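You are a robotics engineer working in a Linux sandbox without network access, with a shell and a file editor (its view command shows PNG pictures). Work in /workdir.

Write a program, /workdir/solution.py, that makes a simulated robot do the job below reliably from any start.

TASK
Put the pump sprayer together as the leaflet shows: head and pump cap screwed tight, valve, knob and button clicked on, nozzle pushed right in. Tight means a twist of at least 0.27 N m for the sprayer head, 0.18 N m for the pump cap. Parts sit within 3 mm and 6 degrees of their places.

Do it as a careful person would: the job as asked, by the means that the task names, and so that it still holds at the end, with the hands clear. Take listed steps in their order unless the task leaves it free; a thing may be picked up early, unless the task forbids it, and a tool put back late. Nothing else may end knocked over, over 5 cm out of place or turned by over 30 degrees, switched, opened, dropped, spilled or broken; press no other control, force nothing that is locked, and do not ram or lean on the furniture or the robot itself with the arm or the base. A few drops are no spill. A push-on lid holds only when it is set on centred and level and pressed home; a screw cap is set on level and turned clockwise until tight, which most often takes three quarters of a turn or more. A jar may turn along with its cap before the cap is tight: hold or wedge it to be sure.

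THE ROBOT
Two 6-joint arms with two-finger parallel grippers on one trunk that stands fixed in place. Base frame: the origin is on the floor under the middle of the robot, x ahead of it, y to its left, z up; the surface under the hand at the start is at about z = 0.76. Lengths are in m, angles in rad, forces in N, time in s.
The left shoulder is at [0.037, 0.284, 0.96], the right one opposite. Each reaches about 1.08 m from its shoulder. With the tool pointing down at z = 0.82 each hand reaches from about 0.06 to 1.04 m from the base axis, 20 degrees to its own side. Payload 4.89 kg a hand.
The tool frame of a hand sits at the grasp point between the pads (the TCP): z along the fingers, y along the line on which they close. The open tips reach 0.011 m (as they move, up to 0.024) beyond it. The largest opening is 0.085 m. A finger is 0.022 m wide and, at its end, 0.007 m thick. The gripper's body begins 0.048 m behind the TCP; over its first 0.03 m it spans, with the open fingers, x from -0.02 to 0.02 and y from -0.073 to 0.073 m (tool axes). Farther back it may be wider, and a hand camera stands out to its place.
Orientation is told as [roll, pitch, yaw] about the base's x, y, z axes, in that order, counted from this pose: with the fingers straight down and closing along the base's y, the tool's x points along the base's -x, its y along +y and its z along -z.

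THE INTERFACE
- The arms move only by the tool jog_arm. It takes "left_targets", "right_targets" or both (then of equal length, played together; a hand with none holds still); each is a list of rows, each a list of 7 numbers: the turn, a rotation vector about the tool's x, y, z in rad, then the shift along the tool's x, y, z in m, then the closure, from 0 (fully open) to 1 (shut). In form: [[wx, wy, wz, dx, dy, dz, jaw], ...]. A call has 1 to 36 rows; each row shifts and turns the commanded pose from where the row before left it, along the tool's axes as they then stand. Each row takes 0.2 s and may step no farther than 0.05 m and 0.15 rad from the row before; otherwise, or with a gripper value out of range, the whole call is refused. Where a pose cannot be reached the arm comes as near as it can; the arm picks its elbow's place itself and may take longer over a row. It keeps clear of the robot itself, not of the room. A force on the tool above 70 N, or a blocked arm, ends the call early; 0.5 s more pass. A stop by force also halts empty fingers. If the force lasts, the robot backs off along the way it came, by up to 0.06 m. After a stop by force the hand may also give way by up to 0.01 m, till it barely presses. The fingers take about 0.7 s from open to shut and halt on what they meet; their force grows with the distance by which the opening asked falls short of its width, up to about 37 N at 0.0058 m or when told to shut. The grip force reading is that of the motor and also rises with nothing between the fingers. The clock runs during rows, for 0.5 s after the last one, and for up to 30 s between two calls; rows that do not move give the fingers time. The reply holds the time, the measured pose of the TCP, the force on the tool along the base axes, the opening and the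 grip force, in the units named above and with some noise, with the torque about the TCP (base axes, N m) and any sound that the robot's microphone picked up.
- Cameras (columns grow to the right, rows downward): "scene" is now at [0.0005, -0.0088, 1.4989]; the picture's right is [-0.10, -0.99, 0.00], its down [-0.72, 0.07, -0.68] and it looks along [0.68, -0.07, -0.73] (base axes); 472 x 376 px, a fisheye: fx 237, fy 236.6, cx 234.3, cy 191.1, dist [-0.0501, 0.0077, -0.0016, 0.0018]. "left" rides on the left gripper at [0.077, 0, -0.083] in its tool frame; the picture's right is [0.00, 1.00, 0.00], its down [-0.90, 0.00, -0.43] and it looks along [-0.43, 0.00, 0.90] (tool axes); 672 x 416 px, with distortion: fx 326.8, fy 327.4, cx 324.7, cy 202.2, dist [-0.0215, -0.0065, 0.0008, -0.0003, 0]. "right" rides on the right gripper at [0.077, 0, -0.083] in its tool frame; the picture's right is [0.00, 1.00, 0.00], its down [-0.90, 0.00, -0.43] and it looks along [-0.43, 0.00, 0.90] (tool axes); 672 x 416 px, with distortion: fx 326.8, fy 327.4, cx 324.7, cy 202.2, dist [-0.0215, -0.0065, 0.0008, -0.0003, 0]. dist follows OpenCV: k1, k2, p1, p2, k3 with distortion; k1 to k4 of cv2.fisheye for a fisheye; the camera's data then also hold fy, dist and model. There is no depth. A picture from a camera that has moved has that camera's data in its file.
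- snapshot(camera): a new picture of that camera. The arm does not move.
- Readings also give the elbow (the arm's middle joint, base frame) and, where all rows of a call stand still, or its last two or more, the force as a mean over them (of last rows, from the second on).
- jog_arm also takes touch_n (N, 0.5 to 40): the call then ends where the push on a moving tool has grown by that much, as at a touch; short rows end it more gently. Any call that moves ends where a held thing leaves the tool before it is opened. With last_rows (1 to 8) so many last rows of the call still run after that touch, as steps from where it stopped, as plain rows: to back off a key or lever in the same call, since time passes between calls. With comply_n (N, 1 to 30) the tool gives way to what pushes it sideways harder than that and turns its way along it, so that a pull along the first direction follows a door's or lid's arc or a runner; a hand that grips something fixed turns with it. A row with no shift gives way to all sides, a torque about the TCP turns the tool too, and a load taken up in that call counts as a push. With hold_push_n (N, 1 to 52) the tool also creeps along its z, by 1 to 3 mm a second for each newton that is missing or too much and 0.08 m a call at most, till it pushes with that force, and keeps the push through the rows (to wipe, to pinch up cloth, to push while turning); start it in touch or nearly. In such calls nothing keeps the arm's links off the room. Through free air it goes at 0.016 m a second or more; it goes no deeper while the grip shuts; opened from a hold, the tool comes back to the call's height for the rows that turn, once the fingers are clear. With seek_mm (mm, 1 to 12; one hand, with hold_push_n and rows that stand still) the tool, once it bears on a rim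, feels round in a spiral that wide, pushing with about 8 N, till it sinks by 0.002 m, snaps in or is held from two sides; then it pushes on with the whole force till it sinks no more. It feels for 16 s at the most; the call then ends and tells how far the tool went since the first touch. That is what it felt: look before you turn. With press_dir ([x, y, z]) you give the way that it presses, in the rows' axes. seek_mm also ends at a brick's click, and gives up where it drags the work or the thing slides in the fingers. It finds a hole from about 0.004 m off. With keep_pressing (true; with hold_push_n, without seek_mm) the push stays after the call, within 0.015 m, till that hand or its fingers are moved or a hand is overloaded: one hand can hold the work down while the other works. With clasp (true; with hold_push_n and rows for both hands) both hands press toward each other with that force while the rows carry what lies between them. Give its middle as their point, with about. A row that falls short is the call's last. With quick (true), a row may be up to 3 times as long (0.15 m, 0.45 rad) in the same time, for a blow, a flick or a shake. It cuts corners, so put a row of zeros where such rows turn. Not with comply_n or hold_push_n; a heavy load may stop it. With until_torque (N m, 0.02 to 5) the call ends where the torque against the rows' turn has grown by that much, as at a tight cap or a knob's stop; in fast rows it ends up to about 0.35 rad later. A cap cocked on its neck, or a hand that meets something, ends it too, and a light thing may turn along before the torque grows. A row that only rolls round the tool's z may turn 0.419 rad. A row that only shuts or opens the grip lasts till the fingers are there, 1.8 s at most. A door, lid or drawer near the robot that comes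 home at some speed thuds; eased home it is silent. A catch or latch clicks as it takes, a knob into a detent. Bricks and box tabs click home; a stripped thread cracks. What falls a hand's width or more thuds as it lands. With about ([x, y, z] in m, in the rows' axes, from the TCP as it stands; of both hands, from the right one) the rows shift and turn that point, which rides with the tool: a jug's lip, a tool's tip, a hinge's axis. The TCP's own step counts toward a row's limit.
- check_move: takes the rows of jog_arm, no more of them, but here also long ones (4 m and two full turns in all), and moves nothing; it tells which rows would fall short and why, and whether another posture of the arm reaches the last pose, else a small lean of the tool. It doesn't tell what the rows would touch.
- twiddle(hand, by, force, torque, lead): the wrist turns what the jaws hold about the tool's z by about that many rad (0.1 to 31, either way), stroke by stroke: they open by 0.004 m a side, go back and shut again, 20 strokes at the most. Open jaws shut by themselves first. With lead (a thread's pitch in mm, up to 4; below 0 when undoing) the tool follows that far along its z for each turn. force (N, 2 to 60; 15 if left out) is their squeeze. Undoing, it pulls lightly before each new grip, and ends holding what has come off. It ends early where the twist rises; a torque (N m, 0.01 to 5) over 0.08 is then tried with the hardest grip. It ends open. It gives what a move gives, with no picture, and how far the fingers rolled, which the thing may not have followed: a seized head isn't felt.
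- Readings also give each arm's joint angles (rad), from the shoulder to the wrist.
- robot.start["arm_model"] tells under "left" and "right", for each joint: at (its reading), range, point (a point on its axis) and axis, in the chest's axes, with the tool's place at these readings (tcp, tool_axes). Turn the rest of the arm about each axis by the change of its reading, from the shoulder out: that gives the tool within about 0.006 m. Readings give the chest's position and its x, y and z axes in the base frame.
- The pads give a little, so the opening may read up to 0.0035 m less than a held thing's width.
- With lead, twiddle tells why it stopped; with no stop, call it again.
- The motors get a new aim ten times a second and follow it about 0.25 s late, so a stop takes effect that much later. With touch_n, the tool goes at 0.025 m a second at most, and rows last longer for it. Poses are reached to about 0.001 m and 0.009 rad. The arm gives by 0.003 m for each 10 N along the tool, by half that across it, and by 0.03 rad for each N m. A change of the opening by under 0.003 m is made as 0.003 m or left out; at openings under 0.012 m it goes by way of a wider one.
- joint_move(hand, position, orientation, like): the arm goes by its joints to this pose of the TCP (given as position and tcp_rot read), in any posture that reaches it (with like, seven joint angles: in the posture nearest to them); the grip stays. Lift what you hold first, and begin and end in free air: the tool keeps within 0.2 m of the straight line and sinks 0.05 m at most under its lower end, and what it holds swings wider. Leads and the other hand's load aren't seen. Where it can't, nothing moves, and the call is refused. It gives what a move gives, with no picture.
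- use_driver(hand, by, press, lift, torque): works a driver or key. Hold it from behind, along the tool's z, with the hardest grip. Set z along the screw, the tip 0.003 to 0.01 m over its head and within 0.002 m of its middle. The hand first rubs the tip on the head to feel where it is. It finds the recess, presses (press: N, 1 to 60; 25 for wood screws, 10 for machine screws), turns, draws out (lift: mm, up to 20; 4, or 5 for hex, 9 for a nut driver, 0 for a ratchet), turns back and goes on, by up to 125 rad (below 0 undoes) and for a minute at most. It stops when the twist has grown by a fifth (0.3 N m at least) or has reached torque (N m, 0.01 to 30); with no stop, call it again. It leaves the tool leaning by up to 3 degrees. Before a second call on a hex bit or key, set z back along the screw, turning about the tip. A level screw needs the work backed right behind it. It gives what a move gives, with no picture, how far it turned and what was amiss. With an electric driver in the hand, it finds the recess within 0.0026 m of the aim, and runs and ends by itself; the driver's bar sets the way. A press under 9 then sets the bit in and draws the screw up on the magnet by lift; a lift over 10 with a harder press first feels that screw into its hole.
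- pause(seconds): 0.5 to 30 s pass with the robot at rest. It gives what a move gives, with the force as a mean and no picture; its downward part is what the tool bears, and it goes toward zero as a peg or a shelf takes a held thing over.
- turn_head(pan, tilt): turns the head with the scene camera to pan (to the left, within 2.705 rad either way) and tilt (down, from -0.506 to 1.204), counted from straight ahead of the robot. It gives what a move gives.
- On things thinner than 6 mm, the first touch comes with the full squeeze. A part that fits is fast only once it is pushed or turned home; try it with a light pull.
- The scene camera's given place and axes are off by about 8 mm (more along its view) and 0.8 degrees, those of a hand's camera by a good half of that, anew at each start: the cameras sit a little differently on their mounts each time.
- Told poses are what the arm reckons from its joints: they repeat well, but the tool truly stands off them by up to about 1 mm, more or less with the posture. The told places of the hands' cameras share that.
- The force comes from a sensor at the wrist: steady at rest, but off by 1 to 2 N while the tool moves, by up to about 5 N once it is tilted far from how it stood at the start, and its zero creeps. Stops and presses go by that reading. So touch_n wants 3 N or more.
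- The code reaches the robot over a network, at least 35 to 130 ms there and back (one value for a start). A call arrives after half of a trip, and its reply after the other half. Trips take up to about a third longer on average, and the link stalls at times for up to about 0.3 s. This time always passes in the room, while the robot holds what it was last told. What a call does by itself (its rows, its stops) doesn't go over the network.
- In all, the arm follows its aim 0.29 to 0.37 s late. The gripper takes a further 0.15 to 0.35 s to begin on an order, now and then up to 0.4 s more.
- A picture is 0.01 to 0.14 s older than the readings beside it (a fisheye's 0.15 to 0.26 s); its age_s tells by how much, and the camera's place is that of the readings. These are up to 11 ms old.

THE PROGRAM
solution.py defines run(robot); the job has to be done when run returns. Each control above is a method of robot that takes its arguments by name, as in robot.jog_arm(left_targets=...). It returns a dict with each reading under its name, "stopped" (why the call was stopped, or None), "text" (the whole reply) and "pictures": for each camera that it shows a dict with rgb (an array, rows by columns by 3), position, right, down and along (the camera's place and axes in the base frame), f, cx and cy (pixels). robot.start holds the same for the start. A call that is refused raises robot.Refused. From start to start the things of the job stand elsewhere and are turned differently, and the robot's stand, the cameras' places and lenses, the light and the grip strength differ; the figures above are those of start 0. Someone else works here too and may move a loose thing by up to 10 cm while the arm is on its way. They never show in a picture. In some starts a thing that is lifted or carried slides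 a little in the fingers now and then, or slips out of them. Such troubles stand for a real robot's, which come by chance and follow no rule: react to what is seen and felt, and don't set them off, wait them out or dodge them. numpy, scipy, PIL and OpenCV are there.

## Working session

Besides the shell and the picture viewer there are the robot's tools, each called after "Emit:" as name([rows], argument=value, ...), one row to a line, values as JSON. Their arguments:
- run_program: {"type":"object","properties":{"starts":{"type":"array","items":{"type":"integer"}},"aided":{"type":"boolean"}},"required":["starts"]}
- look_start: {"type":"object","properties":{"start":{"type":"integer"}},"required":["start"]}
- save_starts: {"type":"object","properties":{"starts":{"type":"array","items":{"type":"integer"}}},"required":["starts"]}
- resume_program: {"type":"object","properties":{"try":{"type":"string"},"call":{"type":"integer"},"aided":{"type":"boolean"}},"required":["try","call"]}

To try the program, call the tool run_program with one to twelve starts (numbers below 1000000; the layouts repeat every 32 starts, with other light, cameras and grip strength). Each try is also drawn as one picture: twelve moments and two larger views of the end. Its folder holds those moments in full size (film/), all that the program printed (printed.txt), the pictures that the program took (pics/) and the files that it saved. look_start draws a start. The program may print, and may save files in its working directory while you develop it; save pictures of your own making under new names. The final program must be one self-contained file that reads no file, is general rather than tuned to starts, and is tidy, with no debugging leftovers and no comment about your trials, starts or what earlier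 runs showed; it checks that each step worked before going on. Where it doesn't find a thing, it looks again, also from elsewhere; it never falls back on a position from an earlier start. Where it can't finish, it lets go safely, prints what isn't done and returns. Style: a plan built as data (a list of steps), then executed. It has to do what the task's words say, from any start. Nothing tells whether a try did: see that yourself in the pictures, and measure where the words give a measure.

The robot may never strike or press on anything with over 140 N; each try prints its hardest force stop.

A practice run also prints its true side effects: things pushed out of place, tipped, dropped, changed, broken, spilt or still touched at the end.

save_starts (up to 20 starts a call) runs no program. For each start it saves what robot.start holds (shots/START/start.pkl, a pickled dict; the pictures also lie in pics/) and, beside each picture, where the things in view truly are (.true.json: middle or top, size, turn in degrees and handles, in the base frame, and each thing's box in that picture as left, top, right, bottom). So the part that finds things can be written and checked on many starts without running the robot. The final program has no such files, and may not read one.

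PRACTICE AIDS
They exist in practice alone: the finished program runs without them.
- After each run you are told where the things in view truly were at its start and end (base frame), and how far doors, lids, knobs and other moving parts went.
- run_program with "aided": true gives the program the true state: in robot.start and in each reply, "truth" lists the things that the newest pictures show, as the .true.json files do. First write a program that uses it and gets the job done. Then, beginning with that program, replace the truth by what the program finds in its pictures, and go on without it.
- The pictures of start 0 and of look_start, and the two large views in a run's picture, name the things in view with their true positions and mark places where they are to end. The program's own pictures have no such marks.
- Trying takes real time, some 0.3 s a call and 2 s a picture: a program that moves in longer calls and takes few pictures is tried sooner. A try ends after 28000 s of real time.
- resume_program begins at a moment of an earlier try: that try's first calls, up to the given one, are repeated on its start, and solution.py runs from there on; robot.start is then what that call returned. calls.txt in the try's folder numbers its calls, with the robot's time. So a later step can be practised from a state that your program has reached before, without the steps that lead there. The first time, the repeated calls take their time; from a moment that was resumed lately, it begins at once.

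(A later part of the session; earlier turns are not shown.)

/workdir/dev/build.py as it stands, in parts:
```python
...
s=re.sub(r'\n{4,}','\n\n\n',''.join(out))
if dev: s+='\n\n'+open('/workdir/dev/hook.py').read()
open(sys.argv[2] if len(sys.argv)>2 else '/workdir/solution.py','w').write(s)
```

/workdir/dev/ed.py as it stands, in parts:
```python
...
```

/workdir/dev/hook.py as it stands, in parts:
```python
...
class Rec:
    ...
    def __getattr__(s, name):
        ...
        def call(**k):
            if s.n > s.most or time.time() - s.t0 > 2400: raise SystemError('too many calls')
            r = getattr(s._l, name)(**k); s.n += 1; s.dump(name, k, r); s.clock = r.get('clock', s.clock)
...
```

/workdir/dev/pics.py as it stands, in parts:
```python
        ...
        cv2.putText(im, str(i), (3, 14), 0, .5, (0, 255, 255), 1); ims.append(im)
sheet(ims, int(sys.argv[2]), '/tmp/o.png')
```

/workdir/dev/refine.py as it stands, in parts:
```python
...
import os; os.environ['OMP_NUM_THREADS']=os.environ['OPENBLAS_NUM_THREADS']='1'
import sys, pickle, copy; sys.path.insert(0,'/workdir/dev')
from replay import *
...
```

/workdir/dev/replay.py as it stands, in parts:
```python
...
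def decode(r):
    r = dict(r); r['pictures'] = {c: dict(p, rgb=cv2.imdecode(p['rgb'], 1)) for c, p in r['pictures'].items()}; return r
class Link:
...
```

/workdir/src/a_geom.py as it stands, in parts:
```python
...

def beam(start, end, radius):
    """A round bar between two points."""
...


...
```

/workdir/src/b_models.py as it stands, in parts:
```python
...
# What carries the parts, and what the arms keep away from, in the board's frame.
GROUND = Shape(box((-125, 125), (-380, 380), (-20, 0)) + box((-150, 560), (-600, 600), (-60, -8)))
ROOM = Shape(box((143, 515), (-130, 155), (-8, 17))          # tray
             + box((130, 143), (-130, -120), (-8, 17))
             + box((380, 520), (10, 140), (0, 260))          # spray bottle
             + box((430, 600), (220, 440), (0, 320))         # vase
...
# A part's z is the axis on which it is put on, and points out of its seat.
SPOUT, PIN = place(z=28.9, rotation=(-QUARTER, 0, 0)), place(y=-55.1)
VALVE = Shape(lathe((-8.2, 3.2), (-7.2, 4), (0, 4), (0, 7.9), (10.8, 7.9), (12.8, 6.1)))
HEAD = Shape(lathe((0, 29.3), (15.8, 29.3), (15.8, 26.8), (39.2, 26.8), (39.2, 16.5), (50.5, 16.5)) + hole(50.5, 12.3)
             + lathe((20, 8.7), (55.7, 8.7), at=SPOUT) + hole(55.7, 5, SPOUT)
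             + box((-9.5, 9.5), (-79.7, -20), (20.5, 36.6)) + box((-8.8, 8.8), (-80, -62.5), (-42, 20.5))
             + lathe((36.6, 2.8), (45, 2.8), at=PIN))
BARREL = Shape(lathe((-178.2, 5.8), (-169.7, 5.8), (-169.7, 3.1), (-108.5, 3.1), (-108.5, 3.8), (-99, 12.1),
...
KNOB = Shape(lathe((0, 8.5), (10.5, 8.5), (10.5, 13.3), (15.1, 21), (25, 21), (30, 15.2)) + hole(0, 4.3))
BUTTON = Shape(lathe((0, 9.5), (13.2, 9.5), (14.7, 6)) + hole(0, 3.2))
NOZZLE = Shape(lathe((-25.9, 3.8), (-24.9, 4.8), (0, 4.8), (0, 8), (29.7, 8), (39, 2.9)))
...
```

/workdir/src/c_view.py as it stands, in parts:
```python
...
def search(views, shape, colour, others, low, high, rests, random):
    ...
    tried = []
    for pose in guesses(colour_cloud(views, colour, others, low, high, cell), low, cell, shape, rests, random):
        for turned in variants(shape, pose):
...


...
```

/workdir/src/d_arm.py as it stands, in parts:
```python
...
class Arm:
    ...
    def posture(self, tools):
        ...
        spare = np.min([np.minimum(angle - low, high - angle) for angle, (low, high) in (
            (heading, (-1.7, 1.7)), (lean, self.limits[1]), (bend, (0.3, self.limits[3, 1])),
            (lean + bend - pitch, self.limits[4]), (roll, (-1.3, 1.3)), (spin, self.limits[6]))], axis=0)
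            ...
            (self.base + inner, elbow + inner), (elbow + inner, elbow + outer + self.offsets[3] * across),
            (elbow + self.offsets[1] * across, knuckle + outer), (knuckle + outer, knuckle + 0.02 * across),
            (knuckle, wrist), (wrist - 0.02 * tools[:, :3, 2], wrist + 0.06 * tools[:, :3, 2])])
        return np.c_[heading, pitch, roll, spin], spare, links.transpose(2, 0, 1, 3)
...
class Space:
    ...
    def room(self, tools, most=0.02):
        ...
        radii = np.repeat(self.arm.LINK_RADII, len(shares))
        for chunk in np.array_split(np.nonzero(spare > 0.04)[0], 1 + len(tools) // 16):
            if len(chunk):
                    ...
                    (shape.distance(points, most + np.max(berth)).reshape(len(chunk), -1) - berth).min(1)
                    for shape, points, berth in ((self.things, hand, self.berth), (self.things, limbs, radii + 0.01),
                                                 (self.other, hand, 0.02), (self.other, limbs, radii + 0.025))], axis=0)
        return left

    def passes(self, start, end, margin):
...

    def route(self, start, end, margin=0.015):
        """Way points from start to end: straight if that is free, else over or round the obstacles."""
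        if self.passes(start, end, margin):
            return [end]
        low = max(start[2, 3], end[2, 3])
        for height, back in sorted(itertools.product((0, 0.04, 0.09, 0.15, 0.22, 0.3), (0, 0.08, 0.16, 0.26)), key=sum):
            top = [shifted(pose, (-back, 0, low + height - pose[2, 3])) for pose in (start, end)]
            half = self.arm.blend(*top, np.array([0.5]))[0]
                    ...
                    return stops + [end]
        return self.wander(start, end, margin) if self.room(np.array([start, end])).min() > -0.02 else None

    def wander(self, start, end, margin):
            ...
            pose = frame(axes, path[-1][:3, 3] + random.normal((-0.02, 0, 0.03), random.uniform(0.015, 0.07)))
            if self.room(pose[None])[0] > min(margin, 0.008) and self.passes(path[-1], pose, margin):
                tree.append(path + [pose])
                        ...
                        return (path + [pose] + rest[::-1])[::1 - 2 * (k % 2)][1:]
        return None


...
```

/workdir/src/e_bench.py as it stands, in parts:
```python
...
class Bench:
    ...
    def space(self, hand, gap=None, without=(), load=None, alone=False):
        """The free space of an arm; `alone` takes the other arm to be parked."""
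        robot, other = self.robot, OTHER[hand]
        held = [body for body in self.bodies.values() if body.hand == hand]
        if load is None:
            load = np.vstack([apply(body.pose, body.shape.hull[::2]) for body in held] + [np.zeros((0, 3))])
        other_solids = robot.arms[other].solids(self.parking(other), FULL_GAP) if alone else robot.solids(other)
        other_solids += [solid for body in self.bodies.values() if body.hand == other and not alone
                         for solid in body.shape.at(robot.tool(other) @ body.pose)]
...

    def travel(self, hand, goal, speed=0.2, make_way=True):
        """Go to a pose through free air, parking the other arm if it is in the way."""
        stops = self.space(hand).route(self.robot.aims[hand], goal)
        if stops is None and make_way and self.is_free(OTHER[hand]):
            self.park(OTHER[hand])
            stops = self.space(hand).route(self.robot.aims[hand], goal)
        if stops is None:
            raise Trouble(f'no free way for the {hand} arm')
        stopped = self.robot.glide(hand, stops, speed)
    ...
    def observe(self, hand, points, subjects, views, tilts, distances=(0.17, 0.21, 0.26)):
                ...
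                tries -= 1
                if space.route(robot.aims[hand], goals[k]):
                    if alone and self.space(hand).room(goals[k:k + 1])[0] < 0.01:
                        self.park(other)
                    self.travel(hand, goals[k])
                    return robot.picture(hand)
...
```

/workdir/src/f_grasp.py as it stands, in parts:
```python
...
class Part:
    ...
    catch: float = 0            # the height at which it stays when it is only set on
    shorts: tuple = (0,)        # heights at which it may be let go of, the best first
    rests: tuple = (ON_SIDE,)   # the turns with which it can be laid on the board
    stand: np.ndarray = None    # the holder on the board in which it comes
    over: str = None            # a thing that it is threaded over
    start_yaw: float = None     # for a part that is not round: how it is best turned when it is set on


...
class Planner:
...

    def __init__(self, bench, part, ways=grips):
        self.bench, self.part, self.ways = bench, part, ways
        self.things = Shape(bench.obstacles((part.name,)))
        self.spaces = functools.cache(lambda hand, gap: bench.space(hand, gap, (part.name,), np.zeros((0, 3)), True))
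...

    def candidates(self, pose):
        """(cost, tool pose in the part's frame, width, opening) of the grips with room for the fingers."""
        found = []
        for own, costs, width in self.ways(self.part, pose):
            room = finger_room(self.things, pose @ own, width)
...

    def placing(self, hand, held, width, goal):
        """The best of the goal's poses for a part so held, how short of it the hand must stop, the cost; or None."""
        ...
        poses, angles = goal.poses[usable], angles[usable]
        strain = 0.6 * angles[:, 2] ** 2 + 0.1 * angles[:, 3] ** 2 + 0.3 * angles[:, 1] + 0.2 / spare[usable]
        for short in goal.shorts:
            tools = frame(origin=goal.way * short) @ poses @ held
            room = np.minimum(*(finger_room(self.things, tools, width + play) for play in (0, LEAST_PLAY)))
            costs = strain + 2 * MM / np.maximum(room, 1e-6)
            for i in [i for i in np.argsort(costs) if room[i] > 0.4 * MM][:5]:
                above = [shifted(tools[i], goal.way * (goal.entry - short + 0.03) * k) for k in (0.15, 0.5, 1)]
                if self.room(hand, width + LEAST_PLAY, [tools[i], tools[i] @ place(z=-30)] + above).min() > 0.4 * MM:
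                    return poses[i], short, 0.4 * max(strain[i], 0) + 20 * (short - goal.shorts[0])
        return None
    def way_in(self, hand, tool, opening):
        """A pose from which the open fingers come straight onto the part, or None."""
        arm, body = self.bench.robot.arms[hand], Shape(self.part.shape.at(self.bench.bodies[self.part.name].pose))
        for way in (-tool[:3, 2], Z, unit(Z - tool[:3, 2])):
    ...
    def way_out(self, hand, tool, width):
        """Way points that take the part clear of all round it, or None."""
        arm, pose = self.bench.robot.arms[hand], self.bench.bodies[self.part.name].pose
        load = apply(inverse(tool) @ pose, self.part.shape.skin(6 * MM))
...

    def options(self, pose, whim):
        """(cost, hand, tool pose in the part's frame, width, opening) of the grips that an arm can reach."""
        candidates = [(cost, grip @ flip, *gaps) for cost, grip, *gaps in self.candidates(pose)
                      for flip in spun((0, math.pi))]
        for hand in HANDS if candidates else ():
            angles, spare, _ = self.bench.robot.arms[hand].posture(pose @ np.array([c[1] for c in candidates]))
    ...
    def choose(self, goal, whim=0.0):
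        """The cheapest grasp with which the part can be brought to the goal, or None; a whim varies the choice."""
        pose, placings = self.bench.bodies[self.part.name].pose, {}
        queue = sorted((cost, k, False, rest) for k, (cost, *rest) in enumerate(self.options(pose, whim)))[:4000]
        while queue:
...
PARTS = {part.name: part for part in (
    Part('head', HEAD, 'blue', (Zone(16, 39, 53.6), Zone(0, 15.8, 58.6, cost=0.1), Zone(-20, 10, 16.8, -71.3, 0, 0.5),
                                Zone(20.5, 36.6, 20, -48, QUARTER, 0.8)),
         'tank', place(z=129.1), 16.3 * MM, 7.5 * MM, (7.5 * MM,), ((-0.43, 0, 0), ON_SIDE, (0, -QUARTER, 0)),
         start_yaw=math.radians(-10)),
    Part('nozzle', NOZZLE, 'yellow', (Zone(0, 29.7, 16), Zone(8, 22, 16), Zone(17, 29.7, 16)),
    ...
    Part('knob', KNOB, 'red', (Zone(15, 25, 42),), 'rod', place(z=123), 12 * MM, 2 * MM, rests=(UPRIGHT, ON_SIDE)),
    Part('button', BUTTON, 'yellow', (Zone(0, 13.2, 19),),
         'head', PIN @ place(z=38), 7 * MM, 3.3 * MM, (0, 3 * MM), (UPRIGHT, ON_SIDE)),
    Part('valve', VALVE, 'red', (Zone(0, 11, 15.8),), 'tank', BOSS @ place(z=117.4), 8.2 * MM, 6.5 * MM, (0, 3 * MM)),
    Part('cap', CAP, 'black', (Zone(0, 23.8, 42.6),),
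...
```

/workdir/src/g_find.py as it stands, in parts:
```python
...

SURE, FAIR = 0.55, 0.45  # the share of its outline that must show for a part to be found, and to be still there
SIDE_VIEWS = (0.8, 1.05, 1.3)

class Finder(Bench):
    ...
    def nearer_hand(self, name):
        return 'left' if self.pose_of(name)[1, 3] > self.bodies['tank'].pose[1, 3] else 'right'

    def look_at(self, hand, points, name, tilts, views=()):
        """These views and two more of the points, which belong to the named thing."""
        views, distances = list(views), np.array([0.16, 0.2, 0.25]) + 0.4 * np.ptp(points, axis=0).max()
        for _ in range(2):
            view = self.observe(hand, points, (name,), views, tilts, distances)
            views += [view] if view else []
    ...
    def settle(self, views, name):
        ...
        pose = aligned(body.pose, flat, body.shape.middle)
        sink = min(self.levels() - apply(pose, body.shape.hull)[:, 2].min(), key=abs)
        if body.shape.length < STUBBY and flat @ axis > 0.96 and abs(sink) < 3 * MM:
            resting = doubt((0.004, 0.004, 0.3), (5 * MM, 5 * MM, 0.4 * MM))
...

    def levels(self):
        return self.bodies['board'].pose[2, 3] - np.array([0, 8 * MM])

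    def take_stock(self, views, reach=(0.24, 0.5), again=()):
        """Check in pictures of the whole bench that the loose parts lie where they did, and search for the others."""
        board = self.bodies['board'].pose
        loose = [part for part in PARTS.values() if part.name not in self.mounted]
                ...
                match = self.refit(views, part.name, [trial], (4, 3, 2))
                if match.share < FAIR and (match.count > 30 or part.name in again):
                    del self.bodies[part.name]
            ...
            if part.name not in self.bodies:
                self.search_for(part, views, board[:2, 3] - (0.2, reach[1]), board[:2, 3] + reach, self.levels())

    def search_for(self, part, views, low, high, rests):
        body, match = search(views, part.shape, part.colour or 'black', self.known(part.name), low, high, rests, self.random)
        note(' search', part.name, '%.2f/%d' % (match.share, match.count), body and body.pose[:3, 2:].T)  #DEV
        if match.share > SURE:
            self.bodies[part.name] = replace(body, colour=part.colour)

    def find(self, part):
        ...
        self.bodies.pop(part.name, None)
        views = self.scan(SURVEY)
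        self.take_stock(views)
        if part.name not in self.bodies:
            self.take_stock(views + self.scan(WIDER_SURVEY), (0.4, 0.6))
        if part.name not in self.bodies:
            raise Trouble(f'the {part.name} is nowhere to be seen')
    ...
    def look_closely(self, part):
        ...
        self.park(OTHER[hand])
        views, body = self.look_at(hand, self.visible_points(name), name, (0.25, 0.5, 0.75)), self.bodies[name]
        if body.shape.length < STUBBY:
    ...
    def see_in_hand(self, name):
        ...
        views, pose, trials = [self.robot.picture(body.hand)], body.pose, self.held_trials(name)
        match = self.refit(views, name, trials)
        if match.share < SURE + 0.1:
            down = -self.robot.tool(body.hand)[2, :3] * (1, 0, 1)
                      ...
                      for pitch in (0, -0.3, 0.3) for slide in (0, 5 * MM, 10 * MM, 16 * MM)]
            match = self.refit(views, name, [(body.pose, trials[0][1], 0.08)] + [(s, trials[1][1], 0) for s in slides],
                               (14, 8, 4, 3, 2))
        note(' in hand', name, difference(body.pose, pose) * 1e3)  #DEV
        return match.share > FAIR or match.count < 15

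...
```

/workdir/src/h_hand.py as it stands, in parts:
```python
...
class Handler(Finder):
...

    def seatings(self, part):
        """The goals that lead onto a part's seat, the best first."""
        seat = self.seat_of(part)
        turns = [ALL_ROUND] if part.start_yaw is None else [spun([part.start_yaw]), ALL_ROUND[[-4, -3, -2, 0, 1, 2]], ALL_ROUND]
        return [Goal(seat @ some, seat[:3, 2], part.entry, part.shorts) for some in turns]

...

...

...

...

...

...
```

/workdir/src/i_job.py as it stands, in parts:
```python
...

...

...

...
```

```bash
cd /workdir; ls runs/026_start34 runs/026_start34/film; python - <<'E'
import sys; sys.path.insert(0,'dev')
from replay import *
rec=records('runs/026_start34')
print(rec[89][2]['text'])
print(rec[0][2]['arm_model']['right'])
E
```

```text
runs/026_start34:
calls.txt
ck_108.txt
ck_211.txt
ck_238.txt
ck_26.txt
ck_267.txt
ck_345.txt
ck_386.txt
ck_584.txt
film
film.png
log.txt
pics
printed.txt
rec.pkl
solution.py

runs/026_start34/film:
00_0s.png
01_47s.png
02_121s.png
03_159s.png
04_229s.png
05_328s.png
06_473s.png
07_661s.png
08_908s.png
09_1063s.png
10_1246s.png
11_1429s.png
clock: 223.5
left_position: [0.6983, -0.0906, 0.9806]
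left_tcp_rot: [0.0, -0.506, -2.353]
left_ft_force: [-0.3, 1.1, 0.6]
left_mean force: [-0.04, 0.61, 0.83]
left_ft_torque: [-0.09, -0.02, 0.08]
left_finger_gap: 0.0853
left_finger_force: 0.1
left_joint angles: [0.375, 0.918, 0.0, 0.663, 1.365, 1.11, -2.03]
left_elbow: [0.372, 0.29, 1.2181]
right_position: [0.6587, -0.0999, 0.905]
right_tcp_rot: [2.611, -1.555, -2.615]
right_ft_force: [-0.3, 0.1, -2.6]
right_mean force: [-0.19, -0.17, 1.86]
right_ft_torque: [0.03, -0.37, -0.03]
right_finger_gap: 0.0159
right_finger_force: 40.7
right_joint angles: [0.45, 1.025, 0.0, 1.862, 4.472, 2.025, 0.002]
right_elbow: [0.384, -0.2561, 1.181]
right joints allow a turn about the tool's z of: [2.967, -2.967]
the right forearm leant on something, up to 80 N
chest position: [-0.0, 0.0001, 0.9599]
chest axes: [[1.0, 0.0, 0.0], [0.0, 1.0, 0.0], [0.0, 0.0, 1.0]]
head pan, tilt: [-0.028, 0.969]
hardest press of base, trunk or arm so far: 79 N
stops so far: 1
stopped in row 5 (right hand): the arm was blocked (forearm on something outside); the commanded pose is now the measured one
{'at': [-0.39602, 0.04311, 0.0, 1.75406, 1.79769, 1.57097, -0.39479], 'range': [[-2.96706, 2.96706], [-1.65806, 1.95477], [0.0, 0.0], [0.03491, 2.86234], [-1.15192, 4.76475], [-2.96706, 2.96706], [-3.05433, 3.05433]], 'point': [[0.06, -0.42, 0.0], [0.1132, -0.2927, 0.0], [0.1132, -0.2927, 0.0], [0.0796, -0.4206, 0.4246], [0.432, -0.568, 0.3366], [0.481, -0.4508, 0.3366], [0.5733, -0.4894, 0.2367]], 'axis': [[0.0, 0.0, 1.0], [0.3858, 0.9226, 0.0], [0.0, 0.0, 0.0], [0.3858, 0.9226, 0.0], [-0.3858, -0.9226, 0.0], [-0.9226, 0.3858, -0.0006], [0.0005, -0.0004, -1.0]], 'slides': [False, False, False, False, False, False, False], 'tcp': [0.5734, -0.4895, 0.0946], 'tool_axes': [[-1.0, 0.0013, -0.0005], [0.0013, 1.0, -0.0004],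 [0.0005, -0.0004, -1.0]]}
```

```bash
cd /workdir; cat > dev/texts.py <<'E'
import sys, re; sys.path.insert(0,'/workdir/dev')
from replay import *
for f in sys.argv[1:]:
    for i,(n,k,r) in enumerate(records(f)):
        s = r.get('stopped') or ''
        t = r.get('text','')
        hit = re.findall('.*(?:leant|fell short|fall short|as near).*', t)
        if hit or (s and not re.search('force on the tool changed|torque against|sank and bears', s)):
            print(f[5:], i, re.sub(r'\s+',' ', s)[:100], hit[:1])
E
python - <<'E'
import sys; sys.path.insert(0,'dev')
from replay import *
m, job, link = replay('runs/026_start34', 88)
b = job.bodies['board'].pose; print(b[:3,3]*1e3, b[:3,0])
t = job.robot.tool('right'); print(t)
print(job.robot.arms['right'].posture(t[None])[2][0]*1e3, job.robot.arms['right'].lengths*1e3, job.robot.arms['right'].offsets*1e3)
print(job.space('right').room(t[None]))
a=cv2.imread('runs/026_start34/film/04_229s.png'); print(a.shape)
sc = decode(link.rec[0][2])['pictures']['scene']['rgb'][...,::-1]
sheet([a, cv2.resize(sc,None,fx=1.6,fy=1.6)],2,'/tmp/o.png')
E
```

```text
click the valve on: the valve cannot be put on as it is held
click the valve on: the valve cannot be put on as it is held
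[ 684.5 -100.6  768.6] [ 1. -0.  0.]
[[-0.   0.   1.   0.7]
 [ 0.   1.  -0.  -0.1]
 [-1.   0.  -0.   0.9]
 [ 0.   0.   0.   1. ]]
[[[   1.5 -295.   959.9]
  [ 331.2 -140.4 1179. ]]

 [[ 331.2 -140.4 1179. ]
  [ 386.8 -259.  1179. ]]

 [[ 386.8 -259.  1179. ]
  [ 481.6 -214.6  801.2]]

 [[ 481.6 -214.6  801.2]
  [ 419.2  -81.5  801.2]]

 [[ 427.7  -99.6  801.2]
  [ 427.7  -99.6  901.2]]

 [[ 407.7  -99.6  901.2]
  [ 487.7  -99.7  901.2]]] [425. 392. 100.] [138.   7. 134. 134.]
[-0.]
(400, 640, 3)
```

View /tmp/o.png

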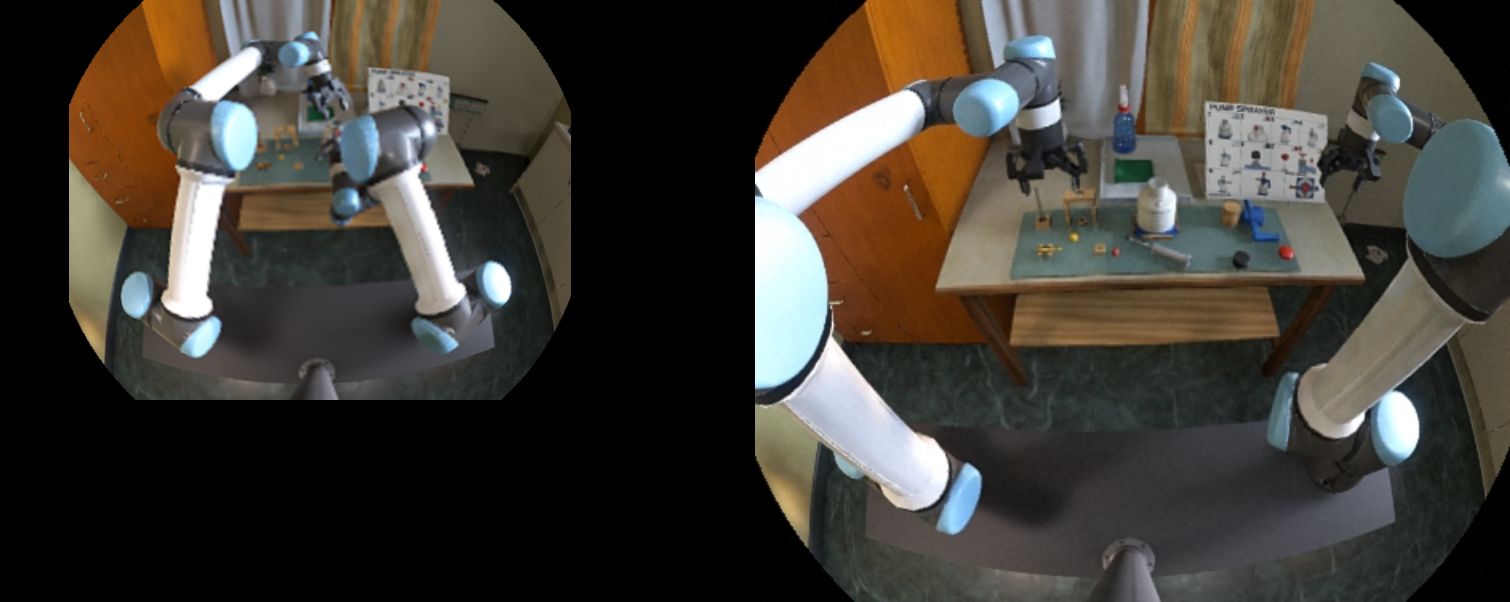

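```bash
cd /workdir; cat dev/refine.py | grep -n "def bar" -A8; cat dev/t_plan.py | head -60; ls dev
```

```text
7:def bar(x,y,z,c):
8-    return [s for k in range(3) for s in box(*[(a,b) if i==k else (a+c,b-c) for i,(a,b) in enumerate((x,y,z))])]
9-def head(d):
10-    SP=place(z=d['zs'],rotation=(-QUARTER,0,0))
11-    return (lathe((0,d['rc']),(d['hc'],d['rc']),(d['hc'],d['rb']),(d['hb'],d['rb']),(d['hb'],d['rn']),(d['hn'],d['rn']))+hole(d['hn'],d['ri'])
12-     +lathe((20,d['rs']),(d['ls'],d['rs']),at=SP)+hole(d['ls'],d['si'],SP)
13-     +bar((-d['w'],d['w']),(-d['y1'],-20),(d['z0'],d['z1']),d['c'])+bar((-d['w2'],d['w2']),(-d['y2'],-d['y0']),(d['zl'],30),d['c2'])
14-     +lathe((d['z1'],d['rp']),(d['hp'],d['rp']),at=place(y=-d['yp'])))
15-def button(d): return lathe((0,d['r']),(d['h0'],d['r']),(d['h0'],d['r1']),(d['h1'],d['r1']),(d['h'],d['r2']))+hole(0,3.2)
from t_find import *
from i_job import *
class L: pass
N={'sprayer head':'head','pump knob':'knob','thumb button':'button','relief valve':'valve','pump cap':'cap','pump barrel':'barrel'}
def bench_of(s):
    views,board,tank,T=calibrated(s); l=L(); l.start=load(s)[3]
    b=Job(Robot(l)); F=pickle.load(open(f'/tmp/found{s}.pkl','rb'))
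    b.bodies.update(board=board,tank=tank,room=Body(ROOM,board.pose),leaflet=Body(LEAFLET,F['leaflet']),rod=Body(ROD,board.pose@ROD_PLACE),nozzle=Body(NOZZLE,board.pose@NOZZLE_PLACE,'yellow'))
    for k,n in N.items(): b.bodies[n]=Body(PARTS[n].shape,F[k],PARTS[n].colour)
    return b
def tell(b,n,g,pl):
    own=inverse(b.bodies[n].pose)@g.tool
    return f'{g.hand[0]} w{g.width*1e3:.0f}+{(g.opening-g.width)*1e3:.0f} b{np.degrees(np.arccos(np.clip(-own[2,2],-1,1))):.0f} c{pl.cost:.1f}{" s%.0f"%(pl.short*1e3) if n=="barrel" else ""}{" X" if len(g.after)>1 else ""} '
if __name__=='__main__':
  for s in ([int(a) for a in sys.argv[1:]] or sorted(FILES)):
    b=bench_of(s); line=f'{s} '; t0=time.time()
    for st in PLAN:
        n=st.part; p=PARTS[n]; t=time.time(); pl=Planner(b,p)
        for k,goal in enumerate(b.seatings(p)):
            g=pl.choose(goal)
            if g: break
        line+=f'| {n[:3]}{k or ""} '+(tell(b,n,g,pl) if g else f'NONE {time.time()-t:.0f}s ')
        b.bodies[n].pose=b.seat_of(p); b.mounted.add(n)
    print(line,'%.0fs'%(time.time()-t0),flush=True)
__pycache__
build.py
calls.py
ck.py
data.py
dimfit.py
dimfit_models.py
ed.py
exp.py
flip.py
grip_rect.py
hook.py
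lg.sh
mlib.py
mont.py
old_view.py
p4.pkl
pics.py
rec.py
refine.py
refit.py
refit2.py
refit3.py
replay.py
t_cal.py
t_col.py
t_find.py
t_g.py
t_ik.py
t_ortho.py
t_plan.py
t_re.py
t_why.py
tab.py
texts.py
zoom.py
```

```bash
cd /workdir; cp -r src /tmp/src_026; cat > /tmp/e1.py <<'E'
import sys; sys.path.insert(0,'/workdir/dev')
from ed import edit
edit('src/a_geom.py',
('''def beam(start, end, radius):''','''def eased_box(x, y, z, by):
    """A box whose edges are broken by so many mm."""
    return [solid for k in range(3)
            for solid in box(*[(a, b) if i == k else (a + by, b - by) for i, (a, b) in enumerate((x, y, z))])]


def beam(start, end, radius):'''))
edit('src/b_models.py',
('''GROUND = Shape(box((-125, 125), (-380, 380), (-20, 0)) + box((-150, 560), (-600, 600), (-60, -8)))
ROOM = Shape(box((143, 515), (-130, 155), (-8, 17))          # tray
             + box((130, 143), (-130, -120), (-8, 17))
''','''GROUND = Shape(box((-125, 125), (-380, 380), (-20, 0)) + box((-150, 560), (-600, 600), (-100, -8)))
LEVELS = np.array([0, -8, -3, 14]) * MM  # of the board, the table, the tray and its cloth
ROOM = Shape(box((145, 515), (-130, 155), (-8, -3))          # tray
             + box((143, 155), (-130, 155), (-8, 17)) + box((143, 515), (142, 155), (-8, 17))
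             + box((130, 515), (-130, -112), (-8, 17))
             + box((226, 354), (-19, 116), (-8, 14))         # cloth
'''),
('''(39.2, 16.5), (50.5, 16.5)) + hole(50.5, 12.3)''','''(39.2, 16.9), (50.5, 16.9)) + hole(50.5, 12.3)'''),
('''             + box((-9.5, 9.5), (-79.7, -20), (20.5, 36.6)) + box((-8.8, 8.8), (-80, -62.5), (-42, 20.5))
''','''             + eased_box((-10.4, 10.4), (-78.8, -20), (20.3, 37), 1.2)
             + eased_box((-9.3, 9.3), (-79.8, -62.4), (-41.4, 30), 1.2)
'''),
('place(z=28.9,','place(z=28.7,'),
('lathe((0, 9.5), (13.2, 9.5), (14.7, 6))','lathe((0, 9.5), (12.6, 9.5), (15, 6.4))'))
edit('src/d_arm.py',
('(bend, (0.3, self.limits[3, 1]))','(bend, (0.2, self.limits[3, 1]))'),
('''            (elbow + self.offsets[1] * across, knuckle + outer), (knuckle + outer, knuckle + 0.02 * across),
            (knuckle, wrist), (wrist - 0.02 * tools[:, :3, 2], wrist + 0.06 * tools[:, :3, 2])])''',
'''            (elbow + self.offsets[1] * across, knuckle + outer), (knuckle + 1.28 * outer, knuckle),
            (1.3 * knuckle - 0.3 * wrist, wrist), (wrist - 0.03 * tools[:, :3, 2], wrist + 0.06 * tools[:, :3, 2])])'''),
('np.nonzero(spare > 0.04)[0]','np.nonzero(spare > 0)[0]'),
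('''(self.things, limbs, radii + 0.01),
                                                 (self.other, hand, 0.02), (self.other, limbs, radii + 0.025))], axis=0)
        return left
''','''(self.things, limbs, radii + 0.02),
                                                 (self.other, hand, 0.02), (self.other, limbs, radii + 0.025))], axis=0)
        return np.minimum(left, 0.5 * (spare - 0.04))
'''),
('''    def route(self, start, end, margin=0.015):
        """Way points from start to end: straight if that is free, else over or round the obstacles."""
        if self.passes(start, end, margin):
            return [end]
        low = max(start[2, 3], end[2, 3])
        for height, back in sorted(itertools.product((0, 0.04, 0.09, 0.15, 0.22, 0.3), (0, 0.08, 0.16, 0.26)), key=sum):
''','''    def route(self, start, end):
        """Way points from start to end, or None."""
        if self.room(end[None])[0] < -2 * MM:
            return None
        return self.detour(start, end, 0.015) or self.detour(start, end, 0.006) or self.wander(start, end, 0.008)

    def detour(self, start, end, margin):
        """Way points from start to end: straight if that is free, else over or round the obstacles; or None."""
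        if self.passes(start, end, margin):
            return [end]
        low, ways = max(start[2, 3], end[2, 3]), itertools.product((0, 0.04, 0.09, 0.15, 0.22, 0.3), (0, 0.08, 0.16, 0.26))
        for height, back in sorted(ways, key=lambda way: way[0] + 2 * way[1]):
'''),
('''        return self.wander(start, end, margin) if self.room(np.array([start, end])).min() > -0.02 else None
''','''        return None
'''),
('''if self.room(pose[None])[0] > min(margin, 0.008) and''','''if self.room(pose[None])[0] > margin and'''))
edit('src/e_bench.py',
('''    def travel(self, hand, goal, speed=0.2, make_way=True):
        """Go to a pose through free air, parking the other arm if it is in the way."""
        stops = self.space(hand).route(self.robot.aims[hand], goal)
        if stops is None and make_way and self.is_free(OTHER[hand]):
            self.park(OTHER[hand])
            stops = self.space(hand).route(self.robot.aims[hand], goal)
        if stops is None:
''','''    def make_way(self, hand, tools, clearance):
        """Park the other arm, if it is free to go and would leave less than that clearance to these tool poses."""
        robot, other = self.robot, OTHER[hand]
        if self.is_free(other) and Space(robot.arms[hand], [], robot.solids(other), FULL_GAP).room(tools).min() < clearance:
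            self.park(other)

    def travel(self, hand, goal, speed=0.2, make_way=True):
        """Go to a pose through free air, parking the other arm if it is in the way."""
        stops = None
        if make_way and self.is_free(OTHER[hand]):
            self.make_way(hand, goal[None], 0.012)
            stops = self.space(hand).detour(self.robot.aims[hand], goal, 0.015)
            if stops is None:
                self.park(OTHER[hand])
        stops = stops or self.space(hand).route(self.robot.aims[hand], goal)
        if stops is None:
'''),
('''        robot, other = self.robot, OTHER[hand]
        tools = np.vstack([robot.arms[hand].between(a, b) for a, b in zip([robot.aims[hand]] + stops, stops)])
        if self.is_free(other) and Space(robot.arms[hand], [], robot.solids(other), robot.gap(hand)).room(tools).min() < -0.005:
            self.park(other)
        return robot.glide(hand, stops, speed, **options)
''','''        arm, start = self.robot.arms[hand], self.robot.aims[hand]
        self.make_way(hand, np.vstack([arm.between(a, b) for a, b in zip([start] + stops, stops)]), -0.005)
        return self.robot.glide(hand, stops, speed, **options)
'''),
('''                if space.route(robot.aims[hand], goals[k]):
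                    if alone and self.space(hand).room(goals[k:k + 1])[0] < 0.01:
                        self.park(other)
''','''                if space.detour(robot.aims[hand], goals[k], 0.015 if tries > 2 else 0.006):
'''),
('''            stops = self.space(hand).detour(self.robot.aims[hand], goal, 0.015)
            if stops is None:''','''            space = self.space(hand)
            stops = space.room(goal[None])[0] > -2 * MM and space.detour(self.robot.aims[hand], goal, 0.015)
            if not stops:'''))
edit('src/c_view.py',
('colour_cloud(views, colour, others, low, high, cell), low,', "colour_cloud(views, colour or 'black', others, low, high, cell), low,"))
edit('src/f_grasp.py',
('''    shorts: tuple


@dataclass
class Grasp:''','''    shorts: tuple
    prices: np.ndarray = 0  # what each pose adds to a grasp's cost


@dataclass
class Grasp:'''),
('''    def __init__(self, bench, part, ways=grips):
        self.bench, self.part, self.ways = bench, part, ways
''','''    def __init__(self, bench, part, pose, ways=grips):
        self.bench, self.part, self.pose, self.ways = bench, part, pose, ways
'''),
('''    def candidates(self, pose):
        """(cost, tool pose in the part's frame, width, opening) of the grips with room for the fingers."""
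        found = []
''','''    def candidates(self):
        """(cost, tool pose in the part's frame, width, opening) of the grips with room for the fingers."""
        pose, found = self.pose, []
'''),
('def placing(self, hand, held, width, goal):','def placing(self, hand, held, width, goal, need=0.4 * MM):'),
('''        strain = 0.6 * angles[:, 2] ** 2 + 0.1 * angles[:, 3] ** 2 + 0.3 * angles[:, 1] + 0.2 / spare[usable]
''','''        strain = 0.6 * angles[:, 2] ** 2 + 0.1 * angles[:, 3] ** 2 + 0.3 * angles[:, 1] + 0.2 / spare[usable]
        prices = (goal.prices + 0 * spare)[usable]
'''),
('''            costs = strain + 2 * MM / np.maximum(room, 1e-6)
            for i in [i for i in np.argsort(costs) if room[i] > 0.4 * MM][:5]:
''','''            costs = strain + 2 * MM / np.maximum(room - need + 0.4 * MM, 1e-6) + prices / 0.4
            for i in [i for i in np.argsort(costs) if room[i] > need][:5]:
'''),
('''.min() > 0.4 * MM:
                    return poses[i], short, 0.4 * max(strain[i], 0) + 20 * (short - goal.shorts[0])''',
'''.min() > need:
                    return poses[i], short, 0.4 * max(costs[i], 0) + 20 * (short - goal.shorts[0])'''),
('Shape(self.part.shape.at(self.bench.bodies[self.part.name].pose))','Shape(self.part.shape.at(self.pose))'),
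('arm, pose = self.bench.robot.arms[hand], self.bench.bodies[self.part.name].pose','arm, pose = self.bench.robot.arms[hand], self.pose'),
('''    def options(self, pose, whim):''','''    def options(self, whim):'''),
('''        candidates = [(cost, grip @ flip, *gaps) for cost, grip, *gaps in self.candidates(pose)
                      for flip in spun((0, math.pi))]
''','''        pose = self.pose
        candidates = [(cost, grip @ flip, *gaps) for cost, grip, *gaps in self.candidates() for flip in spun((0, math.pi))]
'''),
('pose, placings = self.bench.bodies[self.part.name].pose, {}','pose, placings = self.pose, {}'),
('self.options(pose, whim)','self.options(whim)'),
('Zone(-20, 10, 16.8, -71.3, 0, 0.5)','Zone(-20, 10, 18.4, -71.1, 0, 0.5)'),
('Zone(20.5, 36.6, 20, -48, QUARTER, 0.8)','Zone(20.5, 36.6, 20.6, -48, QUARTER, 0.8)'),
('start_yaw=math.radians(-10)','start_yaw=math.radians(-8)'),
('Zone(0, 13.2, 19)','Zone(0, 12.6, 19)'),
('6.5 * MM, (0, 3 * MM)),','6.5 * MM, (0, 3 * MM, 6 * MM)),'))
edit('src/g_find.py',
('''        return 'left' if self.pose_of(name)[1, 3] > self.bodies['tank'].pose[1, 3] else 'right'
''','''        """The hand on a part's side of the robot or, which counts for more, of the tank."""
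        y = self.pose_of(name)[1, 3]
        return 'left' if y + 2 * (y - self.bodies['tank'].pose[1, 3]) > 0 else 'right'
'''),
('''    def look_at(self, hand, points, name, tilts, views=()):
        """These views and two more of the points, which belong to the named thing."""''',
'''    def look_at(self, hand, points, name, tilts, views=(), more=2):
        """These views and some more of the points, which belong to the named thing."""'''),
('''        for _ in range(2):
            view = self.observe''','''        for _ in range(more):
            view = self.observe'''),
('SIDE_VIEWS = (0.8, 1.05, 1.3)','TOP_VIEWS, SIDE_VIEWS = (0.25, 0.5, 0.75), (0.8, 1.05, 1.3)'),
("name, (0.25, 0.5, 0.75)), self.bodies[name]","name, TOP_VIEWS), self.bodies[name]"),
('''        sink = min(self.levels() - apply(pose, body.shape.hull)[:, 2].min(), key=abs)
''','''        sink = self.level_under(apply(pose, body.shape.middle)) - apply(pose, body.shape.hull)[:, 2].min()
'''),
('''    def levels(self):
        return self.bodies['board'].pose[2, 3] - np.array([0, 8 * MM])

    def take_stock(self, views, reach=(0.24, 0.5), again=()):
        """Check in pictures of the whole bench that the loose parts lie where they did, and search for the others."""
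''','''    def level_under(self, point):
        """The height of the board, the table or the tray below a point."""
        board = self.bodies['board'].pose
        return point[2] - min(Shape(GROUND.at(board) + ROOM.at(board)).cast(point, -Z[None])[0], 1)

    def take_stock(self, views):
        """Find all loose parts in these pictures of the bench or, if some are missing, with more from farther round."""
        if not self.review(views, (0.24, 0.5), LEVELS[:2]):
            self.review(views + self.scan(WIDER_SURVEY), (0.4, 0.6), LEVELS)

    def review(self, views, reach, levels):
        """Check that the loose parts lie where they did, and search for the others. Tells whether all are found."""
'''),
('(match.count > 30 or part.name in again)','match.count > 30'),
('''board[:2, 3] + reach, self.levels())

    def search_for(self, part, views, low, high, rests):
        body, match = search(views, part.shape, part.colour or 'black', self.known(part.name), low, high, rests, self.random)
        note(' search', part.name, '%.2f/%d' % (match.share, match.count), body and body.pose[:3, 2:].T)  #DEV
        if match.share > SURE:
            self.bodies[part.name] = replace(body, colour=part.colour)
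''','''board[:2, 3] + reach, board[2, 3] + levels)
        return all(part.name in self.bodies for part in loose)

    def search_for(self, part, views, low, high, rests, look_closer=True):
        """Search a box for the part; where the best guess is not sure, look closer at it and search there again."""
        name = part.name
        body, match = search(views, part.shape, part.colour, self.known(name), low, high, rests, self.random)
        note(' search', name, '%.2f/%d' % (match.share, match.count), body and body.pose[:3, 2:].T.ravel())  #DEV
        if match.share > SURE:
            self.bodies[name] = body
        elif match.share > FAINT and look_closer:
            self.bodies[name] = body
            points = self.visible_points(name)
            views = self.look_at(self.nearer_hand(name), points, name, TOP_VIEWS, more=3)
            if self.refit(views, name, [(body.pose, self.loose_doubt(name), 0)]).share < SURE:
                del self.bodies[name]
                self.search_for(part, views, points.min(0)[:2] - 0.06, points.max(0)[:2] + 0.06, rests, False)
'''),
('''SURE, FAIR = 0.55, 0.45  # the share of its outline that must show for a part to be found, and to be still there
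''','''# The share of its outline that must show for a part to be found, to be still there, and to be worth a closer look.
SURE, FAIR, FAINT = 0.55, 0.45, 0.3
'''),
('''        views = self.scan(SURVEY)
        self.take_stock(views)
        if part.name not in self.bodies:
            self.take_stock(views + self.scan(WIDER_SURVEY), (0.4, 0.6))
''','''        self.take_stock(self.scan(SURVEY))
'''),
('''        match = self.refit(views, name, trials)
        if match.share < SURE + 0.1:''','''        match = self.refit(views, name, [(pose, doubt(0.01, 0.4 * MM), 0.1)] + trials)
        if match.share < SURE + 0.1:'''),
('''[(body.pose, trials[0][1], 0.08)]''','''[(body.pose, doubt(0.01, 0.4 * MM), 0.12)]'''),
('return match.share > FAIR or match.count < 15','return match.share > FAINT or match.count < 15'))
edit('src/h_hand.py',
('''    def seatings(self, part):
        """The goals that lead onto a part's seat, the best first."""
        seat = self.seat_of(part)
        turns = [ALL_ROUND] if part.start_yaw is None else [spun([part.start_yaw]), ALL_ROUND[[-4, -3, -2, 0, 1, 2]], ALL_ROUND]
        return [Goal(seat @ some, seat[:3, 2], part.entry, part.shorts) for some in turns]

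    def resting_places(self, part):
        """Goals on the free stretches of the board, one for each way in which the part can rest."""
        board, here = self.bodies['board'].pose, self.pose_of(part.name)[:2, 3]
        things = Shape([s for body in self.known(part.name) if not body.hand for s in body.shape.at(body.pose)])
        spots = np.array(list(itertools.product(np.arange(-0.08, 0.09, 0.02), np.arange(-0.32, 0.33, 0.02), [0])))
        for rest in part.rests:
            poses = []
''','''    def seatings(self, part):
        """The goal that leads onto a part's seat, in a list."""
        seat = self.seat_of(part)
        prices = 0.8 * (np.arange(len(ALL_ROUND)) > 0) * (part.start_yaw is not None)
        return [Goal(seat @ spun([part.start_yaw or 0]) @ ALL_ROUND, seat[:3, 2], part.entry, part.shorts, prices)]

    def resting_places(self, part, handy=False):
        """Goals on the free stretches of the board, one for each way in which the part can rest.

        With `handy`, only places are taken from which it can be brought to its seat.
        """
        board, here = self.bodies['board'].pose, self.pose_of(part.name)[:2, 3]
        things = Shape([s for body in self.known(part.name) if not body.hand for s in body.shape.at(body.pose)])
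        spots = np.array(list(itertools.product(np.arange(-0.08, 0.09, 0.02), np.arange(-0.32, 0.33, 0.02), [0])))
        liking = (0.3 * things.distance(apply(board, spots + 0.1 * Z), 0.16) + 0.02 * self.whim * self.random.random(len(spots))
                  - 0.04 * np.linalg.norm(apply(board, spots)[:, :2] - here, axis=1))
        for rest in part.rests:
            places = []
'''),
('''                worth = np.minimum(free, 1.5 * inside) - 0.04 * np.linalg.norm(apply(board, spots)[:, :2] - here, axis=1)
                poses += [board @ shifted(turned, spots[k] + shift) for k in np.argsort(-worth)[:2] if free[k] > 0.012]
            rolls = ALL_ROUND if part.start_yaw is None else ALL_ROUND[:1]
''','''                worth = np.minimum(free, 1.5 * inside) + liking
                places += [(worth[k] + 0.01 * (rank == 0), board @ shifted(turned, spots[k] + shift))
                           for rank, k in enumerate(np.argsort(-worth)[:2]) if free[k] > 0.012]
            poses = [pose for _, pose in sorted(places, key=lambda entry: -entry[0])]
            if handy:
                poses = list(itertools.islice(filter(lambda pose: self.is_handy(part, pose), poses), 4))
            rolls = ALL_ROUND if part.start_yaw is None else ALL_ROUND[:1]
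'''),
('''    def plan_grasp(self, part, goals, ways=grips):
        planner = Planner(self, part, ways)
''','''    def is_handy(self, part, pose):
        return Planner(self, part, pose).choose(*self.seatings(part)) is not None

    def plan_grasp(self, part, goals, ways=grips):
        planner = Planner(self, part, self.bodies[part.name].pose, ways)
'''),
('''        body, planner = self.bodies[part.name], Planner(self, part)
        placings = (planner.placing(body.hand, inverse(body.pose), self.robot.gap(body.hand), goal) for goal in goals)
''','''        """Where a held part can best be put, allowing for some error in how it is seen to sit in the fingers."""
        body, planner, goals = self.bodies[part.name], Planner(self, part, self.pose_of(part.name)), list(goals)
        placings = (planner.placing(body.hand, inverse(body.pose), self.robot.gap(body.hand), goal, need * MM)
                    for need in (0.4, -1, -2.5) for goal in goals)
'''),
('''            grasp = self.plan_grasp(other, self.resting_places(other))
            if not grasp and other.shape.length < STUBBY:
                grasp = self.plan_grasp(other, self.resting_places(other), scoops)
            if grasp:
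                self.pick(other, grasp, seen)
                return self.lay_down(other)
''','''            goals = list(self.resting_places(other, handy=other is part))
            grasp = self.plan_grasp(other, goals)
            if not grasp and other.shape.length < STUBBY:
                grasp = self.plan_grasp(other, goals, scoops)
            if grasp:
                self.pick(other, grasp, seen)
                return self.lay_down(other, goals)
'''),
('''    def lay_down(self, part):
        """Lay a held part on a free stretch of the board, feeling for it."""
        body = self.bodies[part.name]
        placing = self.plan_placing(part, self.resting_places(part))
        if placing is None:
            placing = self.plan_placing(part, self.any_rest(part))
''','''    def lay_down(self, part, goals=()):
        """Lay a held part down at one of the goals, or on any free stretch of the board, feeling for it."""
        body = self.bodies[part.name]
        choices = (goals, self.resting_places(part), self.any_rest(part))
        placing = next(filter(None, (self.plan_placing(part, some) for some in choices)), None)
'''),
('self.levels()[0] + 0.04',"self.bodies['board'].pose[2, 3] + 0.04"),
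('''    def draw_back(self, part):''','''    def askew(self, part):
        """By how much a part on its seat is turned from how it is best set on."""
        if part.start_yaw is None:
            return 0
        return abs(difference(self.pose_of(part.name), self.seat_of(part) @ spun([part.start_yaw])[0])[2])

    def draw_back(self, part):'''))
edit('src/i_job.py',
('''        if self.inspect(part) > HOME or clicks and not self.clicked():
            self.press(part, force)
            if self.inspect(part) > HOME:
                raise Trouble(f'the {part.name} is not home')
''','''        if not self.is_home(part) or clicks and not self.clicked():
            self.press(part, force)
            if not self.is_home(part):
                raise Trouble(f'the {part.name} is not home')

    def is_home(self, part):
        return self.inspect(part) < (1.5 * HOME if self.clicked() else HOME)
'''),
('''        turns = spun((QUARTER, -QUARTER)) if part.start_yaw is not None else ALL_ROUND
''','''        turns = ALL_ROUND if part.start_yaw is None else spun(np.radians([65, 90, 115, -65, -90, -115]))
'''),
('''        robot, hand = self.robot, self.bodies[part.name].hand or 'right'
        if self.bodies[part.name].hand:
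            self.let_go_on_seat(part)
        fresh = self.inspect(part) > 0.7 * part.catch
''','''        for tries in (2, 1, 0):
            if self.bodies[part.name].hand:
                self.let_go_on_seat(part)
            fresh = self.inspect(part) > 0.7 * part.catch
            if not (fresh and tries and self.askew(part) > 0.07):
                break
            self.put_on(part)
        robot, hand = self.robot, self.nearer_hand(part.host)
'''),
('''                self.lay_down(PARTS[name])
        self.clear_hands()
        self.find(part)
''','''                self.lay_down(PARTS[name])
                if name == part.name:
                    return
        self.clear_hands()
        self.find(part)
'''),
('''    def carry_out(self, step):
        part, self.whim = PARTS[step.part], 0.0
''','''    def put_on(self, part, steadied=False):
        """Fetch a part, unless it is in a hand, and set it on its seat."""
        if not self.bodies[part.name].hand:
            self.fetch(part)
        seat, short = self.bring(part)
        if steadied:
            self.steady(OTHER[self.bodies[part.name].hand])
        self.robot.sounds.clear()
        self.set_on(part, seat, short)

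    def carry_out(self, step):
        part, self.whim = PARTS[step.part], 0.0
        self.robot.sounds.clear()
'''),
('''                    if not self.bodies[part.name].hand:
                        self.fetch(part)
                    seat, short = self.bring(part)
                    if step.steadied:
                        self.steady(OTHER[self.bodies[part.name].hand])
                    self.robot.sounds.clear()
                    self.set_on(part, seat, short)
''','''                    self.put_on(part, step.steadied)
'''))
edit('dev/hook.py',('s.t0 > 2400','s.t0 > 3000'))
edit('dev/t_plan.py',('pl=Planner(b,p)','pl=Planner(b,p,b.bodies[n].pose)'),
("        b.bodies[n].pose=b.seat_of(p)", """        if not g:
            t=time.time(); goals=list(b.resting_places(p,True)); pl=Planner(b,p,b.bodies[n].pose); g=next(filter(None,(pl.choose(x) for x in goals)),None)
            line+=f'[{[len(x.poses) for x in goals]} '+(tell(b,n,g,pl) if g else 'NONE')+f'{time.time()-t:.0f}s] '
        b.bodies[n].pose=b.seat_of(p)"""))
E
python /tmp/e1.py && python dev/build.py dev /tmp/sol.py && python -c "import ast;ast.parse(open('/tmp/sol.py').read())" && ls /tmp/found*.pkl | wc -l; head -20 dev/t_find.py
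```

```text
26
from data import *
P={'sprayer head':(HEAD,'blue'),'pump knob':(KNOB,'red'),'thumb button':(BUTTON,'yellow'),'relief valve':(VALVE,'red'),'pump cap':(CAP,'black'),'pump barrel':(BARREL,'grey')}
def tints(views,board,tank):
    rng=np.random.default_rng(0)
    for h in HANDS:
        al=[]
        for v in views:
            if v.hand!=h: continue
            g=apply(board.pose,np.c_[rng.uniform(-.12,.12,600),rng.uniform(-.37,.37,600),np.full(600,1e-3)])
            al.append(sample(v.tint(),v.project(g[v.sees(g,v.hiders([board,tank]))]))); cam=v.camera
        cam.board_tint=np.median(np.vstack(al),0)
def centre(b):
    sk=b.shape.skin(3*MM); return apply(b.pose,(sk.min(0)+sk.max(0))/2)
if __name__=='__main__':
  for s in ([int(a) for a in sys.argv[1:]] or sorted(FILES)):
    views,board,tank,T=calibrated(s); tints(views,board,tank); rng=np.random.default_rng(1)
    rod=Body(ROD,board.pose@ROD_PLACE); noz=Body(NOZZLE,board.pose@NOZZLE_PLACE,'yellow')
    others=[board,tank,rod,noz,Body(ROOM,board.pose)]; o=board.pose[:3,3]; line=f'{s} '; t=time.time(); out={}
    tr=[]
    for x in range(135,216,16):
```

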